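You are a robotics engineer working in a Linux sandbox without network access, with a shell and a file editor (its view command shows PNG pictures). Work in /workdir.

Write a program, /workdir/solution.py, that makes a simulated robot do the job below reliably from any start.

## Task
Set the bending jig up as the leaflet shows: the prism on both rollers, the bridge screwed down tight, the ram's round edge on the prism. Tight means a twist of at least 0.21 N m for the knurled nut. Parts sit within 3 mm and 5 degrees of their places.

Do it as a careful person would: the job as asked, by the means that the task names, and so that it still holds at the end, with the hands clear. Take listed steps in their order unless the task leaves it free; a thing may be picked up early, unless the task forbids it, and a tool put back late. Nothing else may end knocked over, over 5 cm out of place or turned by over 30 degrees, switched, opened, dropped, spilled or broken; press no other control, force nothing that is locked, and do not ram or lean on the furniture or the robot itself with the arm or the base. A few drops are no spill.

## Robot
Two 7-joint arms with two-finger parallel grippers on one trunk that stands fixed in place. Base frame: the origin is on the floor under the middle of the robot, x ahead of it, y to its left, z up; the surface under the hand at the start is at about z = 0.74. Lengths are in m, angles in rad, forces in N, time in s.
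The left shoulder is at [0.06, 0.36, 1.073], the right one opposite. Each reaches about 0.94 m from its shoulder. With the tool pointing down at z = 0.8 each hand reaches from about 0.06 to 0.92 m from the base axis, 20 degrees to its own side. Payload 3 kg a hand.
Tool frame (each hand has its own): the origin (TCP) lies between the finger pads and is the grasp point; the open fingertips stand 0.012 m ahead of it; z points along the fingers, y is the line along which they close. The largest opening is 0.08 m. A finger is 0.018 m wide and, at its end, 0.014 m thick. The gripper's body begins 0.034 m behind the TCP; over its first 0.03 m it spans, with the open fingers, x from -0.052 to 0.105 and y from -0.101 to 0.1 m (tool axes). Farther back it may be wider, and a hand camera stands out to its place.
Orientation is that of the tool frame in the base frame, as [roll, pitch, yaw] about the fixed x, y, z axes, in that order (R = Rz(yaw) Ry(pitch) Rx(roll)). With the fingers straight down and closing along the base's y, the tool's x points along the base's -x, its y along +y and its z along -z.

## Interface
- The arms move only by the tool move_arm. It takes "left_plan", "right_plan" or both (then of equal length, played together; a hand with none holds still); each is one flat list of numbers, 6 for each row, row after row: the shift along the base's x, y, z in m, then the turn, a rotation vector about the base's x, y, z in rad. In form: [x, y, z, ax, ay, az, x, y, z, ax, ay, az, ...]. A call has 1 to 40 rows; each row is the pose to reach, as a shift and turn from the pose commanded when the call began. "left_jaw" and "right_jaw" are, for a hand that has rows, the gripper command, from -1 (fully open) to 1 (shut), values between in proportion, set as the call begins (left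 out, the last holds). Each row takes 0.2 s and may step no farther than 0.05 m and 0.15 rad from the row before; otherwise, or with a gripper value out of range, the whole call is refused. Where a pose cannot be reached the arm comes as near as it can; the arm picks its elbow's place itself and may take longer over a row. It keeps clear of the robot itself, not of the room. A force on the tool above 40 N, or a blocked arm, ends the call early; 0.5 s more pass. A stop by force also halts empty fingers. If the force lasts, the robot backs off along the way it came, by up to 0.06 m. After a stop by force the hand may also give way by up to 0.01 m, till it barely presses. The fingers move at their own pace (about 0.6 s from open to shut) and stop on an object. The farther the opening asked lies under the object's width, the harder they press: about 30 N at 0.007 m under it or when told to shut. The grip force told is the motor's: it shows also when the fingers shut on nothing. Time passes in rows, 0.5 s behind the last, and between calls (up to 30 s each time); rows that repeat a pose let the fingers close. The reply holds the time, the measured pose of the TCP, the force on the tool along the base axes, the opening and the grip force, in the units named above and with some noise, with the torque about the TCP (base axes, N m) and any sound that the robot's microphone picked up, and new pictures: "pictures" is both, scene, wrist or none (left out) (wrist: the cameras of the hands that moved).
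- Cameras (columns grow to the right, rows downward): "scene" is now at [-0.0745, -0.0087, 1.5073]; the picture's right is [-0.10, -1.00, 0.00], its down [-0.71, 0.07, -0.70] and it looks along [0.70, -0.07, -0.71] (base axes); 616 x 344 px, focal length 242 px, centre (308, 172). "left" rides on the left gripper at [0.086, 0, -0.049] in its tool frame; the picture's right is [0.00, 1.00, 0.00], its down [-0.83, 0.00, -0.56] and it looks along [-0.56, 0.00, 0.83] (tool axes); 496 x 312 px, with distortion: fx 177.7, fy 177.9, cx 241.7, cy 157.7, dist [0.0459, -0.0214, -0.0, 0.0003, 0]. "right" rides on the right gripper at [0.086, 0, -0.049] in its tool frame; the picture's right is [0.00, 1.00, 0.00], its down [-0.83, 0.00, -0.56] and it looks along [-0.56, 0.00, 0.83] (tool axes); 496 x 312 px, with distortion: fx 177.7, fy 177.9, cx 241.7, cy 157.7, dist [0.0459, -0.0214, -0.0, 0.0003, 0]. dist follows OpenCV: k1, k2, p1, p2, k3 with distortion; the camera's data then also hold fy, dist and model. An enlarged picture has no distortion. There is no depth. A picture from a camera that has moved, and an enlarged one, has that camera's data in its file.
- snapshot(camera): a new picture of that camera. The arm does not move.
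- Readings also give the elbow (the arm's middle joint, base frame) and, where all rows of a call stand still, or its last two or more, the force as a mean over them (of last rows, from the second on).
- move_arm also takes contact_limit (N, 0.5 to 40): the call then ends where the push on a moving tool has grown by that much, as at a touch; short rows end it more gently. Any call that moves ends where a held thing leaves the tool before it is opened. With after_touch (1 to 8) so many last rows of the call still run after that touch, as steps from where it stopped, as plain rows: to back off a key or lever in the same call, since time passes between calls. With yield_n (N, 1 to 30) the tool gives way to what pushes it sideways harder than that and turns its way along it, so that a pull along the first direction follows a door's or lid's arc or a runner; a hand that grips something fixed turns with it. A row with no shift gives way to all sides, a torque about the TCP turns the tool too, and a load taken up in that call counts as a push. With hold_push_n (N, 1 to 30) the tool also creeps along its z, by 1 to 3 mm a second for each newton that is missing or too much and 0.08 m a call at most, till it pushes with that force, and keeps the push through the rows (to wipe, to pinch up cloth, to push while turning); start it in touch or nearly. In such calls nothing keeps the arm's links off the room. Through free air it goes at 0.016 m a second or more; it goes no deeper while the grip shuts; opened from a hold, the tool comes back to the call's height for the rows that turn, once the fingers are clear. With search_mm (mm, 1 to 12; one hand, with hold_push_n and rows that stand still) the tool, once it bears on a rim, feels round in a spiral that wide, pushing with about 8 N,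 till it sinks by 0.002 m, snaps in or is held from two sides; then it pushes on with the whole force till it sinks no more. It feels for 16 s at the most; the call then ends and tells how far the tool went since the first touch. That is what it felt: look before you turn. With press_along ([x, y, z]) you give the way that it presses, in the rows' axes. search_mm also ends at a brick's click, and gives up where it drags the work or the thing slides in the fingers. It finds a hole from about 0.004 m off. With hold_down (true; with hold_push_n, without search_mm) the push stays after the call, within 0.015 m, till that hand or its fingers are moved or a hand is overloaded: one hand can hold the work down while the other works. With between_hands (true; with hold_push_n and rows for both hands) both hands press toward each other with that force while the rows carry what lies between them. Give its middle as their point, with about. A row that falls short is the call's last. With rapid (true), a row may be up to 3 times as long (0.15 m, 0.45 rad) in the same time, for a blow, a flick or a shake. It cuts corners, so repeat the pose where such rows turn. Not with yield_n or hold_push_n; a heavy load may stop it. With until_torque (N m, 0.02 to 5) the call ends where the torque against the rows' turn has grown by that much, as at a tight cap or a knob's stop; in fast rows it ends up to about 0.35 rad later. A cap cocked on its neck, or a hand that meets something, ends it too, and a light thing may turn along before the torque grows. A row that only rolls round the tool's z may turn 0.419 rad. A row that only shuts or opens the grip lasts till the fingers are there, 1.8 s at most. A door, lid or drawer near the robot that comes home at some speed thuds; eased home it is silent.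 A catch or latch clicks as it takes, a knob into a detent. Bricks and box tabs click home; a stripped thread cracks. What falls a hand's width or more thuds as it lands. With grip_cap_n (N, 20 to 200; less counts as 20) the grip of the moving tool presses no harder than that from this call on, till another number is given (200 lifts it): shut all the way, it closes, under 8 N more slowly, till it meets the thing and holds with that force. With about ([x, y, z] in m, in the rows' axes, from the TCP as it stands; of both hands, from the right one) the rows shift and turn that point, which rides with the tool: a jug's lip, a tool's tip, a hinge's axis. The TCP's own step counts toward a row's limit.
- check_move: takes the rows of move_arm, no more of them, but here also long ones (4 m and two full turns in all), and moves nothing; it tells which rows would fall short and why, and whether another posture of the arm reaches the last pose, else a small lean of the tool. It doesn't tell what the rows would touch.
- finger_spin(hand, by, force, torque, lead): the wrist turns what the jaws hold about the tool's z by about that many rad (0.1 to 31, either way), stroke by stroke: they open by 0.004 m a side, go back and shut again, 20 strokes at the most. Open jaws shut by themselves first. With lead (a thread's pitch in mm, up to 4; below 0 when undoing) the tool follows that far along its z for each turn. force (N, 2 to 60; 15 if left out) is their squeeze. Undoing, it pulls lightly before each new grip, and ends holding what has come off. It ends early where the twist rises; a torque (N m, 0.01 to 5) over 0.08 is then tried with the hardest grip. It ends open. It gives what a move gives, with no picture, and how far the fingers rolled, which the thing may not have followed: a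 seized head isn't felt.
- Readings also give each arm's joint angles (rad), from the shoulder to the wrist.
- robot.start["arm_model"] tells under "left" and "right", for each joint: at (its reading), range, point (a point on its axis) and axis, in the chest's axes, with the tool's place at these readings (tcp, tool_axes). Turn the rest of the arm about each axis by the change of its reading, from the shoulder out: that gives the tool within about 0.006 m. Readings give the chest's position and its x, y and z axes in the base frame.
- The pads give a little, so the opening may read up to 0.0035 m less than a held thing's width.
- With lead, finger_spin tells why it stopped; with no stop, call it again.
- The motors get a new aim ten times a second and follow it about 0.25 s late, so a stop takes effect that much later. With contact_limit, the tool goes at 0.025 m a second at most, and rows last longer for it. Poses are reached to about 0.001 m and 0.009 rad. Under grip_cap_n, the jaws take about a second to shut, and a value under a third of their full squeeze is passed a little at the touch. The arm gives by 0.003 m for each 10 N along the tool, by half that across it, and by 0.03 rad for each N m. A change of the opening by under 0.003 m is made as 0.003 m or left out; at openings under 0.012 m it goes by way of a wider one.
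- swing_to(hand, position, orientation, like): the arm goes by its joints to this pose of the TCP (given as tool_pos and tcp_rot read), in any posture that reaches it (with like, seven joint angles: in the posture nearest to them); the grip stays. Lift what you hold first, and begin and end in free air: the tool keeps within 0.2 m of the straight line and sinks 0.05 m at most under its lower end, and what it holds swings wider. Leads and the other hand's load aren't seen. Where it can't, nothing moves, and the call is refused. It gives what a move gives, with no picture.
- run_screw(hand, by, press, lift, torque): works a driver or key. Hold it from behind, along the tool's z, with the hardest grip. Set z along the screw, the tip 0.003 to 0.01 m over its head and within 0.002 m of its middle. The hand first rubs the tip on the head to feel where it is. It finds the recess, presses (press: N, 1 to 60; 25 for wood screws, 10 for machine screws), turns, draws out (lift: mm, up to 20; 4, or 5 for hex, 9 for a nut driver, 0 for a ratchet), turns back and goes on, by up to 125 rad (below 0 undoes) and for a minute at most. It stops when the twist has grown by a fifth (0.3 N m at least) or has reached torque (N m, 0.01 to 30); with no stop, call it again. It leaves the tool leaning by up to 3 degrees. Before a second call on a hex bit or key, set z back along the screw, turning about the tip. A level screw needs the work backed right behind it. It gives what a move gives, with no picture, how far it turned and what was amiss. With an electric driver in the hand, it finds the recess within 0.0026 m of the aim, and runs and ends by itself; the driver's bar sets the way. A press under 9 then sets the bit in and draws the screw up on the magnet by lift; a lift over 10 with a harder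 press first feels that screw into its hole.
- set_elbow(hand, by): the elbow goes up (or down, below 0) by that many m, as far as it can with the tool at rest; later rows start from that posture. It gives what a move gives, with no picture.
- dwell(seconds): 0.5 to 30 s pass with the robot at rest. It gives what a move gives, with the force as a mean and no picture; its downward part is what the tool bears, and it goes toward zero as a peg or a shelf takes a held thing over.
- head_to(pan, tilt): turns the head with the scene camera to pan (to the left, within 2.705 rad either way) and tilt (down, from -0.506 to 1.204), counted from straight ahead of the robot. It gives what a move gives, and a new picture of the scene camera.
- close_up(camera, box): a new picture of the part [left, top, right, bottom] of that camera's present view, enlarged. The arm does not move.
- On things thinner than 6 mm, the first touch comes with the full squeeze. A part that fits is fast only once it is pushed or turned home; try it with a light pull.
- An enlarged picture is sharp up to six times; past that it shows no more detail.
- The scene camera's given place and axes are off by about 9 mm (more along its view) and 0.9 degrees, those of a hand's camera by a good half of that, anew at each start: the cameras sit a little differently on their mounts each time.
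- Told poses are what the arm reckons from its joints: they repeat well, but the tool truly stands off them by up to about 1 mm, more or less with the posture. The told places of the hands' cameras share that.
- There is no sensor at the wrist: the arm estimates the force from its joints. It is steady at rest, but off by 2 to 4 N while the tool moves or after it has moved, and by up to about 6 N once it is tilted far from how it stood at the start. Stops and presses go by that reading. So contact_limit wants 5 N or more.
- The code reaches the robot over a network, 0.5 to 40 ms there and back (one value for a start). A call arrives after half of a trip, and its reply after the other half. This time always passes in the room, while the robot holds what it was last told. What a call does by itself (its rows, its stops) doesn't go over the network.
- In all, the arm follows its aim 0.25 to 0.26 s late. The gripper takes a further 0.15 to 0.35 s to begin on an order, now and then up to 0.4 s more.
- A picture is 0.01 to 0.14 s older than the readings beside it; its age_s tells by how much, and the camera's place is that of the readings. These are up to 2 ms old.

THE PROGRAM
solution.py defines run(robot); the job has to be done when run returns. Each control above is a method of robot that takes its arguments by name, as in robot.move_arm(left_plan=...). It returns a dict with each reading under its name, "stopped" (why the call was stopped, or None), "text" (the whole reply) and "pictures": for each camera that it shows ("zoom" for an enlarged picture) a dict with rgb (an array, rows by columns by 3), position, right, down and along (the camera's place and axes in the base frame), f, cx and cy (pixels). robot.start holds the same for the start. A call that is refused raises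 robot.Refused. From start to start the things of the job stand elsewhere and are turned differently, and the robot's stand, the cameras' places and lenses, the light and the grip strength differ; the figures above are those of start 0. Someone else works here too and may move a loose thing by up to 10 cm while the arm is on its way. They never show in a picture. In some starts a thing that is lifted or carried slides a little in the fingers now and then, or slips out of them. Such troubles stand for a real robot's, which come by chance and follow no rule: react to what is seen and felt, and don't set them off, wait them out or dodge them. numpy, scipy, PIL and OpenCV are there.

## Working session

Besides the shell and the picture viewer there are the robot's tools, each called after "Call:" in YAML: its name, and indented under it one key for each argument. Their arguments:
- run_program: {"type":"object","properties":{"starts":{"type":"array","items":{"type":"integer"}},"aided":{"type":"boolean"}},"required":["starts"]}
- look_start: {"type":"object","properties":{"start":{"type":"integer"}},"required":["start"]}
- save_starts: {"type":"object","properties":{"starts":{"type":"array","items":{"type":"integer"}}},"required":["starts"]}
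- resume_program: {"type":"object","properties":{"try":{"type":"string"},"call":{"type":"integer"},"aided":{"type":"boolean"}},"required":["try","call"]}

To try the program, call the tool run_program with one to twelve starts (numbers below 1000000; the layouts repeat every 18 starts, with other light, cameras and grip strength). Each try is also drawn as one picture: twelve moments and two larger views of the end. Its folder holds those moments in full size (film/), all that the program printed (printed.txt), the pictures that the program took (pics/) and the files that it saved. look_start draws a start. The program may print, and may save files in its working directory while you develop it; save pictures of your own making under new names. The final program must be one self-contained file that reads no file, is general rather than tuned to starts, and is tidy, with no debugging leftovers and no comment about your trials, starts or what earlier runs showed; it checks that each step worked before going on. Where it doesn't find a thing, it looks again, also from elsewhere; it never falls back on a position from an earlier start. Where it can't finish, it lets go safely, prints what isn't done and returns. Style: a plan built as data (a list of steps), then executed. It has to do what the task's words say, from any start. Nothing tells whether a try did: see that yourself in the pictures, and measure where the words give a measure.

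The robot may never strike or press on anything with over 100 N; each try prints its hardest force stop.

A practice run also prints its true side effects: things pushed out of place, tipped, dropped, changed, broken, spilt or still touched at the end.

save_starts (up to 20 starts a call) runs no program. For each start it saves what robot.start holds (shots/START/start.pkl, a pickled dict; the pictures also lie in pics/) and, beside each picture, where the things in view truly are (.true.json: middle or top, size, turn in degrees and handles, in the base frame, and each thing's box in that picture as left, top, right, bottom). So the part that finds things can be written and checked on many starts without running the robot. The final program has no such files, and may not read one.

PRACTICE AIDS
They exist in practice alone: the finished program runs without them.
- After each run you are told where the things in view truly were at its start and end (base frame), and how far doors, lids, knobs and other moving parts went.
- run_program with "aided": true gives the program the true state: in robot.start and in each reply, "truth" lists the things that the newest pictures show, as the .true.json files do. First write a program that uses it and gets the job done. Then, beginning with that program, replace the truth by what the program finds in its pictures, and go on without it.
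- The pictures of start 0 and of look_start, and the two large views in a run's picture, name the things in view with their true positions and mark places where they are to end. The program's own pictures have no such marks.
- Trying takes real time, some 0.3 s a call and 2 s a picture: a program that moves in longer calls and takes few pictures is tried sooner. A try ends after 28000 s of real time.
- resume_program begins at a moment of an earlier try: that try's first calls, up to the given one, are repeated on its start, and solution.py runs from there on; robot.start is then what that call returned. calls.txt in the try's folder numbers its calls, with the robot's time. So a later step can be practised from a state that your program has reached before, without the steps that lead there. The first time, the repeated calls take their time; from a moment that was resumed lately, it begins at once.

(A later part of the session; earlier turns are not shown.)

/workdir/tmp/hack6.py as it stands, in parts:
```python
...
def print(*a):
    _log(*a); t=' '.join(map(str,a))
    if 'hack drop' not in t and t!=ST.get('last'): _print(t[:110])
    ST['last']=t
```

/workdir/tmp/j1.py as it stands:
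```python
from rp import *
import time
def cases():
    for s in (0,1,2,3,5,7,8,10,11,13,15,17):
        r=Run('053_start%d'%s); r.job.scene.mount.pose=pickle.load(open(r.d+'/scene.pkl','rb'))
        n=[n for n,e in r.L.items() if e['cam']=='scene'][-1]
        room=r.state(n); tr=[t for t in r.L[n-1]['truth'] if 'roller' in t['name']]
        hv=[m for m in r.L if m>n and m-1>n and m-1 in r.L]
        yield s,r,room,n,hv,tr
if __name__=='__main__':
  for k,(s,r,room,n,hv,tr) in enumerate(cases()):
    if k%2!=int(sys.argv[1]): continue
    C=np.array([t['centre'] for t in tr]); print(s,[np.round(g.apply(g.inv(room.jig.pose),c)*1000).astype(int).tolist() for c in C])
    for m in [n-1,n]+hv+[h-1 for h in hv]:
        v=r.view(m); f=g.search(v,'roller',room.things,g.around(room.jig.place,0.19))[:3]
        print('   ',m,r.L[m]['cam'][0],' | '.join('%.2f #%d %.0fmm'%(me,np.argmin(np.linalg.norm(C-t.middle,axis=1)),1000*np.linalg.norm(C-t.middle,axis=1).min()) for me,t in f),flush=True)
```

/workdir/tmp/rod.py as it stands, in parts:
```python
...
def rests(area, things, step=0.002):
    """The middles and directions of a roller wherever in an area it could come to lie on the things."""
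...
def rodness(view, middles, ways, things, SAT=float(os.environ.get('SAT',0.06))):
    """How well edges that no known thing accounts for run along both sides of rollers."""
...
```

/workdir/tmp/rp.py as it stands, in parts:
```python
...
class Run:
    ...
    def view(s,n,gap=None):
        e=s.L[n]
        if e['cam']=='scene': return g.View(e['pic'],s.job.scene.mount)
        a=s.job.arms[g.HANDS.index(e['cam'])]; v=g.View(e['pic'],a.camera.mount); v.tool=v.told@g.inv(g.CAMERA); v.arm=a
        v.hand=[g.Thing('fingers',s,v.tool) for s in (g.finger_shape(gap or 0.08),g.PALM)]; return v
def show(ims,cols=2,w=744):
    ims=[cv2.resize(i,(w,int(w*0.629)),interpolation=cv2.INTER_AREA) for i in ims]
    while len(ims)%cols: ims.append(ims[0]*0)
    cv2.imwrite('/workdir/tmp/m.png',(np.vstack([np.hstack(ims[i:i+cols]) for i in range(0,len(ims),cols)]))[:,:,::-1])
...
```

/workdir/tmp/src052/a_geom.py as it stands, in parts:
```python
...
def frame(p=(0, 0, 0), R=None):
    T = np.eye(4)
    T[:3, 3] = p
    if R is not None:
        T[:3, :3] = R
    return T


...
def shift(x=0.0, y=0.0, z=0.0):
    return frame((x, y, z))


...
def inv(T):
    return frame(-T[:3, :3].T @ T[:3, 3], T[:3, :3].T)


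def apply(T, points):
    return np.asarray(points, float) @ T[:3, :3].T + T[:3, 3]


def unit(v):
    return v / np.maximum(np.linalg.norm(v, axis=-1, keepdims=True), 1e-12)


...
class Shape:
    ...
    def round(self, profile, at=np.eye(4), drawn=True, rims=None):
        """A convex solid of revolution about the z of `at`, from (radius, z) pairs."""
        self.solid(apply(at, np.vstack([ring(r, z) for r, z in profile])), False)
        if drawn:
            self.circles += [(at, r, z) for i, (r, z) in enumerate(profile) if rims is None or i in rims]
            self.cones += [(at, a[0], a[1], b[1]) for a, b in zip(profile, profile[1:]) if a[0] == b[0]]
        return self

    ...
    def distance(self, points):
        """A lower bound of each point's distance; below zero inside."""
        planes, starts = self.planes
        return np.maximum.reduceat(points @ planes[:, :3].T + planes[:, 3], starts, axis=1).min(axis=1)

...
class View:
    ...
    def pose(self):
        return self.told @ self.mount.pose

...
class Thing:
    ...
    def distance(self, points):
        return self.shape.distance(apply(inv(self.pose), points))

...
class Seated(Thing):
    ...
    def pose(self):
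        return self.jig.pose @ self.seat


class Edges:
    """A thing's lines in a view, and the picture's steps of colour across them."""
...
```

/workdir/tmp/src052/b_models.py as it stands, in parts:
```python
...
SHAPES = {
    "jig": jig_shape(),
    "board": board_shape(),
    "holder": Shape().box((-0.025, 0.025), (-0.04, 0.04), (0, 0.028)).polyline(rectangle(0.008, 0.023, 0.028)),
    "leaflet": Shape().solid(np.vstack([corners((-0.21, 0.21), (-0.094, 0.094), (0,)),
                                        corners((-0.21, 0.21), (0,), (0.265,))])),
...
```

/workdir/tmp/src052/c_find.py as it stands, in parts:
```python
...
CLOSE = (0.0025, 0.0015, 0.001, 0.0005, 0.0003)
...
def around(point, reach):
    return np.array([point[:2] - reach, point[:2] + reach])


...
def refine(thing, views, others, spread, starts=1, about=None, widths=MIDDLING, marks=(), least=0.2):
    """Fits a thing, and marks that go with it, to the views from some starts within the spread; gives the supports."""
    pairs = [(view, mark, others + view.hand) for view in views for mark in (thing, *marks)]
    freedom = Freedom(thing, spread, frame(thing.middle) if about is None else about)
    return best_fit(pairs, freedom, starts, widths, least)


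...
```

```bash
cd /workdir/tmp; cat > rod2.py <<'EOF'
from rod import *
def search_rollers(views, others, area, N=8):
    middles, ways = rests(area, others)
    scores, found = np.mean([rodness(view, middles, ways, others) for view in views], axis=0), []
    for leaflet in [t for t in others if t.kind=='leaflet']: scores[leaflet.distance(middles)<0.012]=0
    for _ in range(N):
        k = scores.argmax(); across = unit(np.cross(ways[k], Z))
        about = frame(middles[k], np.column_stack([across, ways[k], np.cross(across, ways[k])]))
        roller = Thing("roller", SHAPES["roller"], about @ shift(z=-0.005))
        sup = refine(roller, views, others, (0.002, 0.008, 0.002, 0.1, 0, 0.1), 4, about, CLOSE)
        cnt=[len(Edges(v,roller,0.001,others+v.hand).points) for v in views]
        after=np.mean([rodness(view, np.array([roller.middle]), np.array([roller.pose[:3,1]]), others) for view in views])
        found.append((scores[k], after, sup, cnt, roller))
        scores[np.linalg.norm(middles - middles[k], axis=1) < 0.01] = 0
    return found
if __name__=='__main__':
  for k,(s,r,room,n,hv,tr) in enumerate(cases()):
    if k%2!=int(sys.argv[1]): continue
    room.jig.pose=r.job.arms[0].jig
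    C=np.array([t['centre'] for t in tr]); t0=time.time()
    print(s,[np.round(g.apply(g.inv(room.jig.pose),c)*1000).astype(int).tolist() for c in C])
    for sc,af,sup,cnt,t in search_rollers([r.view(m) for m in hv],room.things,around(room.jig.place,0.13)):
        d=np.linalg.norm(C-t.middle,axis=1); print('   %.2f %.2f'%(sc,af),np.round(sup,2),cnt,'#%d %.0f'%(d.argmin(),1000*d.min()),'*'*int(d.min()<0.005))
    print('   %.0fs'%(time.time()-t0),flush=True)
EOF
export OMP_NUM_THREADS=1; python3 rod2.py 0 > j1a.txt & python3 rod2.py 1 > j1b.txt; wait; cat j1a.txt j1b.txt
```

```text
0 [[-82, -47, 23], [-151, -74, 5]]
   0.46 0.49 [0.93 0.87 0.64] [70, 62, 44] #0 1 *
   0.44 0.48 [0.94 0.87 0.69] [70, 62, 45] #0 1 *
   0.39 0.47 [0.93 0.89 0.67] [71, 63, 45] #0 1 *
   0.32 0.31 [0.55 0.28 0.25] [47, 69, 57] #0 18 
   0.31 0.30 [0.44 0.68 0.14] [70, 63, 51] #0 9 
   0.31 0.31 [0.52 0.48 0.2 ] [69, 73, 55] #0 24 
   0.31 0.31 [0.  0.  0.6] [0, 0, 5] #1 51 
   0.30 0.31 [0.   0.   0.21] [0, 0, 14] #1 42 
   6s
2 [[31, -5, 23], [-135, -69, 5]]
   0.42 0.37 [0.37 0.27 0.62] [27, 43, 54] #0 2 *
   0.39 0.38 [0.38 0.22 0.3 ] [21, 46, 50] #0 8 
   0.39 0.37 [0.47 0.   0.44] [32, 0, 48] #1 8 
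   0.37 0.32 [0.22 0.   0.27] [50, 53, 48] #0 131 
   0.37 0.31 [0.25 0.   0.28] [48, 55, 32] #0 122 
   0.37 0.32 [0.03 0.29 0.37] [26, 48, 46] #0 16 
   0.36 0.35 [0.44 0.45 0.59] [72, 53, 66] #0 66 
   0.36 0.34 [0.53 0.45 0.56] [70, 53, 66] #0 64 
   6s
5 [[-87, 9, 23], [-121, 48, 14]]
   0.49 0.49 [0.83 0.65 0.24] [52, 60, 29] #0 4 *
   0.40 0.39 [0.79 0.89 0.94] [41, 47, 33] #1 3 *
   0.40 0.46 [0.65 0.72 0.38] [62, 58, 29] #0 3 *
   0.37 0.37 [0.  1.  0.9] [0, 2, 20] #0 229 
   0.36 0.32 [0.59 0.38 0.58] [71, 53, 64] #0 155 
   0.36 0.35 [0.52 0.56 0.26] [24, 43, 31] #1 10 
   0.35 0.31 [0.49 0.4  0.64] [71, 53, 67] #0 169 
   0.35 0.30 [0.54 0.4  0.55] [70, 53, 66] #0 148 
   6s
8 [[33, -4, 23], [12, -12, 23]]
   0.46 0.46 [0.43 0.63 0.48] [7, 54, 60] #1 9 
   0.42 0.39 [0.07 0.39 0.33] [16, 54, 60] #0 17 
   0.39 0.40 [0.69 0.7  0.77] [27, 45, 48] #0 1 *
   0.37 0.41 [0.43 0.45 0.61] [29, 48, 43] #0 5 
   0.36 0.32 [0.25 0.52 0.23] [12, 52, 49] #0 17 
   0.36 0.31 [0.15 0.47 0.28] [13, 38, 60] #0 11 
   0.36 0.29 [0.43 0.44 0.43] [29, 45, 46] #0 8 
   0.34 0.32 [0.49 0.44 0.58] [69, 59, 67] #1 68 
   6s
11 [[29, 11, 33], [-125, 12, 5]]
   0.49 0.50 [0.85 0.77 0.62] [34, 49, 60] #0 1 *
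   0.38 0.36 [0.46 0.86 0.41] [69, 36, 46] #1 2 *
   0.38 0.50 [0.92 0.72 0.66] [38, 50, 58] #0 1 *
   0.36 0.32 [0.56 0.49 0.59] [72, 53, 65] #0 83 
   0.36 0.31 [0.5  0.44 0.68] [70, 55, 66] #0 82 
   0.35 0.31 [0.53 0.47 0.76] [73, 53, 68] #0 89 
   0.34 0.36 [0.61 0.24 0.23] [69, 37, 47] #1 4 *
   0.33 0.36 [0.55 0.54 0.33] [69, 35, 46] #1 2 *
   6s
15 [[30, 5, 23], [-23, 2, 23]]
   0.55 0.54 [0.67 0.62 0.53] [63, 48, 30] #1 2 *
   0.49 0.52 [0.7  0.57 0.39] [60, 46, 30] #1 3 *
   0.46 0.55 [0.61 0.61 0.52] [64, 49, 29] #1 1 *
   0.45 0.42 [0.5  0.51 0.69] [30, 47, 45] #0 2 *
   0.43 0.35 [0.46 0.19 0.18] [62, 49, 45] #1 26 
   0.39 0.43 [0.62 0.54 0.7 ] [32, 48, 47] #0 2 *
   0.37 0.37 [0.26 0.43 0.  ] [48, 43, 0] #0 120 
   0.36 0.42 [0.38 0.44 0.18] [28, 48, 43] #0 6 
   6s
1 [[-17, -3, 23], [15, 1, 23]]
   0.55 0.60 [0.83 0.67 0.52] [65, 54, 29] #0 2 *
   0.50 0.59 [0.83 0.6  0.45] [65, 52, 29] #0 2 *
   0.49 0.48 [0.5  0.38 0.74] [23, 48, 58] #1 2 *
   0.44 0.61 [0.8  0.74 0.52] [65, 54, 29] #0 2 *
   0.44 0.50 [0.6  0.48 0.43] [20, 54, 61] #1 4 *
   0.42 0.54 [0.85 0.69 0.69] [20, 51, 61] #1 1 *
   0.38 0.38 [0.3  0.32 0.21] [30, 53, 52] #1 23 
   0.34 0.32 [0.25 0.24 0.32] [60, 50, 41] #0 19 
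   6s
3 [[-1, -35, 23], [-108, -81, 5]]
   0.40 0.40 [0.72 0.69 0.8 ] [46, 26, 30] #0 2 *
   0.38 0.36 [0.54 0.72 0.49] [28, 18, 43] #1 1 *
   0.36 0.32 [0.67 0.43 0.5 ] [73, 53, 65] #0 64 
   0.35 0.35 [0.11 0.54 0.88] [18, 13, 43] #1 13 
   0.35 0.32 [0.62 0.55 0.5 ] [25, 29, 24] #0 12 
   0.34 0.31 [0.65 0.42 0.52] [70, 53, 67] #0 51 
   0.34 0.32 [0.69 0.4  0.51] [75, 53, 63] #0 65 
   0.34 0.32 [0.59 0.42 0.48] [71, 55, 64] #0 41 
   7s
7 [[-91, 6, 23], [30, 0, 23]]
   0.40 0.43 [0.55 0.5  0.74] [32, 47, 55] #1 2 *
   0.36 0.33 [0.85 0.89 0.42] [55, 61, 33] #0 3 *
   0.36 0.45 [0.62 0.58 0.59] [33, 47, 53] #1 2 *
   0.35 0.34 [0.6  0.41 0.53] [15, 49, 51] #1 10 
   0.34 0.33 [0.19 0.27 0.46] [15, 50, 48] #1 19 
   0.32 0.33 [0.87 0.87 0.52] [55, 61, 33] #0 3 *
   0.32 0.34 [0.79 0.89 0.42] [56, 62, 33] #0 3 *
   0.31 0.28 [0.63 0.4  0.61] [53, 46, 65] #1 27 
   6s
10 [[32, -2, 23], [-180, -16, 5]]
   0.44 0.41 [0.63 0.27 0.7 ] [28, 48, 50] #0 2 *
   0.38 0.43 [0.48 0.28 0.52] [35, 47, 47] #0 3 *
   0.38 0.35 [0.57 0.33 0.46] [23, 45, 48] #0 8 
   0.37 0.42 [0.53 0.56 0.63] [30, 45, 51] #0 2 *
   0.36 0.32 [0.56 0.15 0.59] [71, 61, 61] #0 104 
   0.36 0.31 [0.56 0.13 0.49] [71, 61, 61] #0 106 
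   0.36 0.33 [0.53 0.34 0.38] [46, 38, 67] #0 20 
   0.34 0.32 [0.59 0.22 0.52] [73, 59, 64] #0 87 
   6s
13 [[3, 11, 23], [33, 2, 23]]
   0.65 0.63 [0.61 0.49 0.69] [36, 47, 57] #0 3 *
   0.56 0.61 [0.61 0.51 0.6 ] [36, 47, 56] #0 4 *
   0.51 0.61 [0.41 0.73 0.35] [36, 48, 61] #0 2 *
   0.48 0.45 [0.3  0.36 0.34] [58, 44, 50] #0 25 
   0.43 0.43 [0.71 0.6  0.71] [33, 45, 48] #1 1 *
   0.43 0.43 [0.5  0.5  0.54] [40, 50, 48] #1 17 
   0.40 0.27 [0.44 0.37 0.45] [61, 59, 55] #0 23 
   0.38 0.35 [0.54 0.15 0.6 ] [70, 52, 67] #1 72 
   6s
17 [[51, -1, 40], [-22, -9, 23]]
   0.52 0.49 [0.56 0.61 0.54] [63, 49, 25] #1 2 *
   0.47 0.48 [0.68 0.47 0.28] [63, 48, 26] #1 3 *
   0.44 0.45 [0.57 0.53 0.45] [56, 32, 57] #0 4 *
   0.43 0.51 [0.46 0.64 0.44] [63, 50, 27] #1 1 *
   0.43 0.35 [0.32 0.61 0.38] [72, 59, 40] #1 12 
   0.42 0.37 [0.36 0.3  0.26] [64, 50, 35] #1 23 
   0.38 0.41 [0.69 0.62 0.49] [38, 33, 49] #0 2 *
   0.37 0.33 [0.6  0.15 0.6 ] [72, 52, 67] #0 72 
   6s
```

```bash
cd /workdir/tmp; cat > v3.py <<'EOF'
from j1 import *
ims=[]
for s,r,room,n,hv,tr in cases():
    if s in (2,7,8,10): ims+=[r.L[m]['pic']['rgb'] for m in hv]
show(ims,3,600)
EOF
python3 v3.py
```

```text
(no output)
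```

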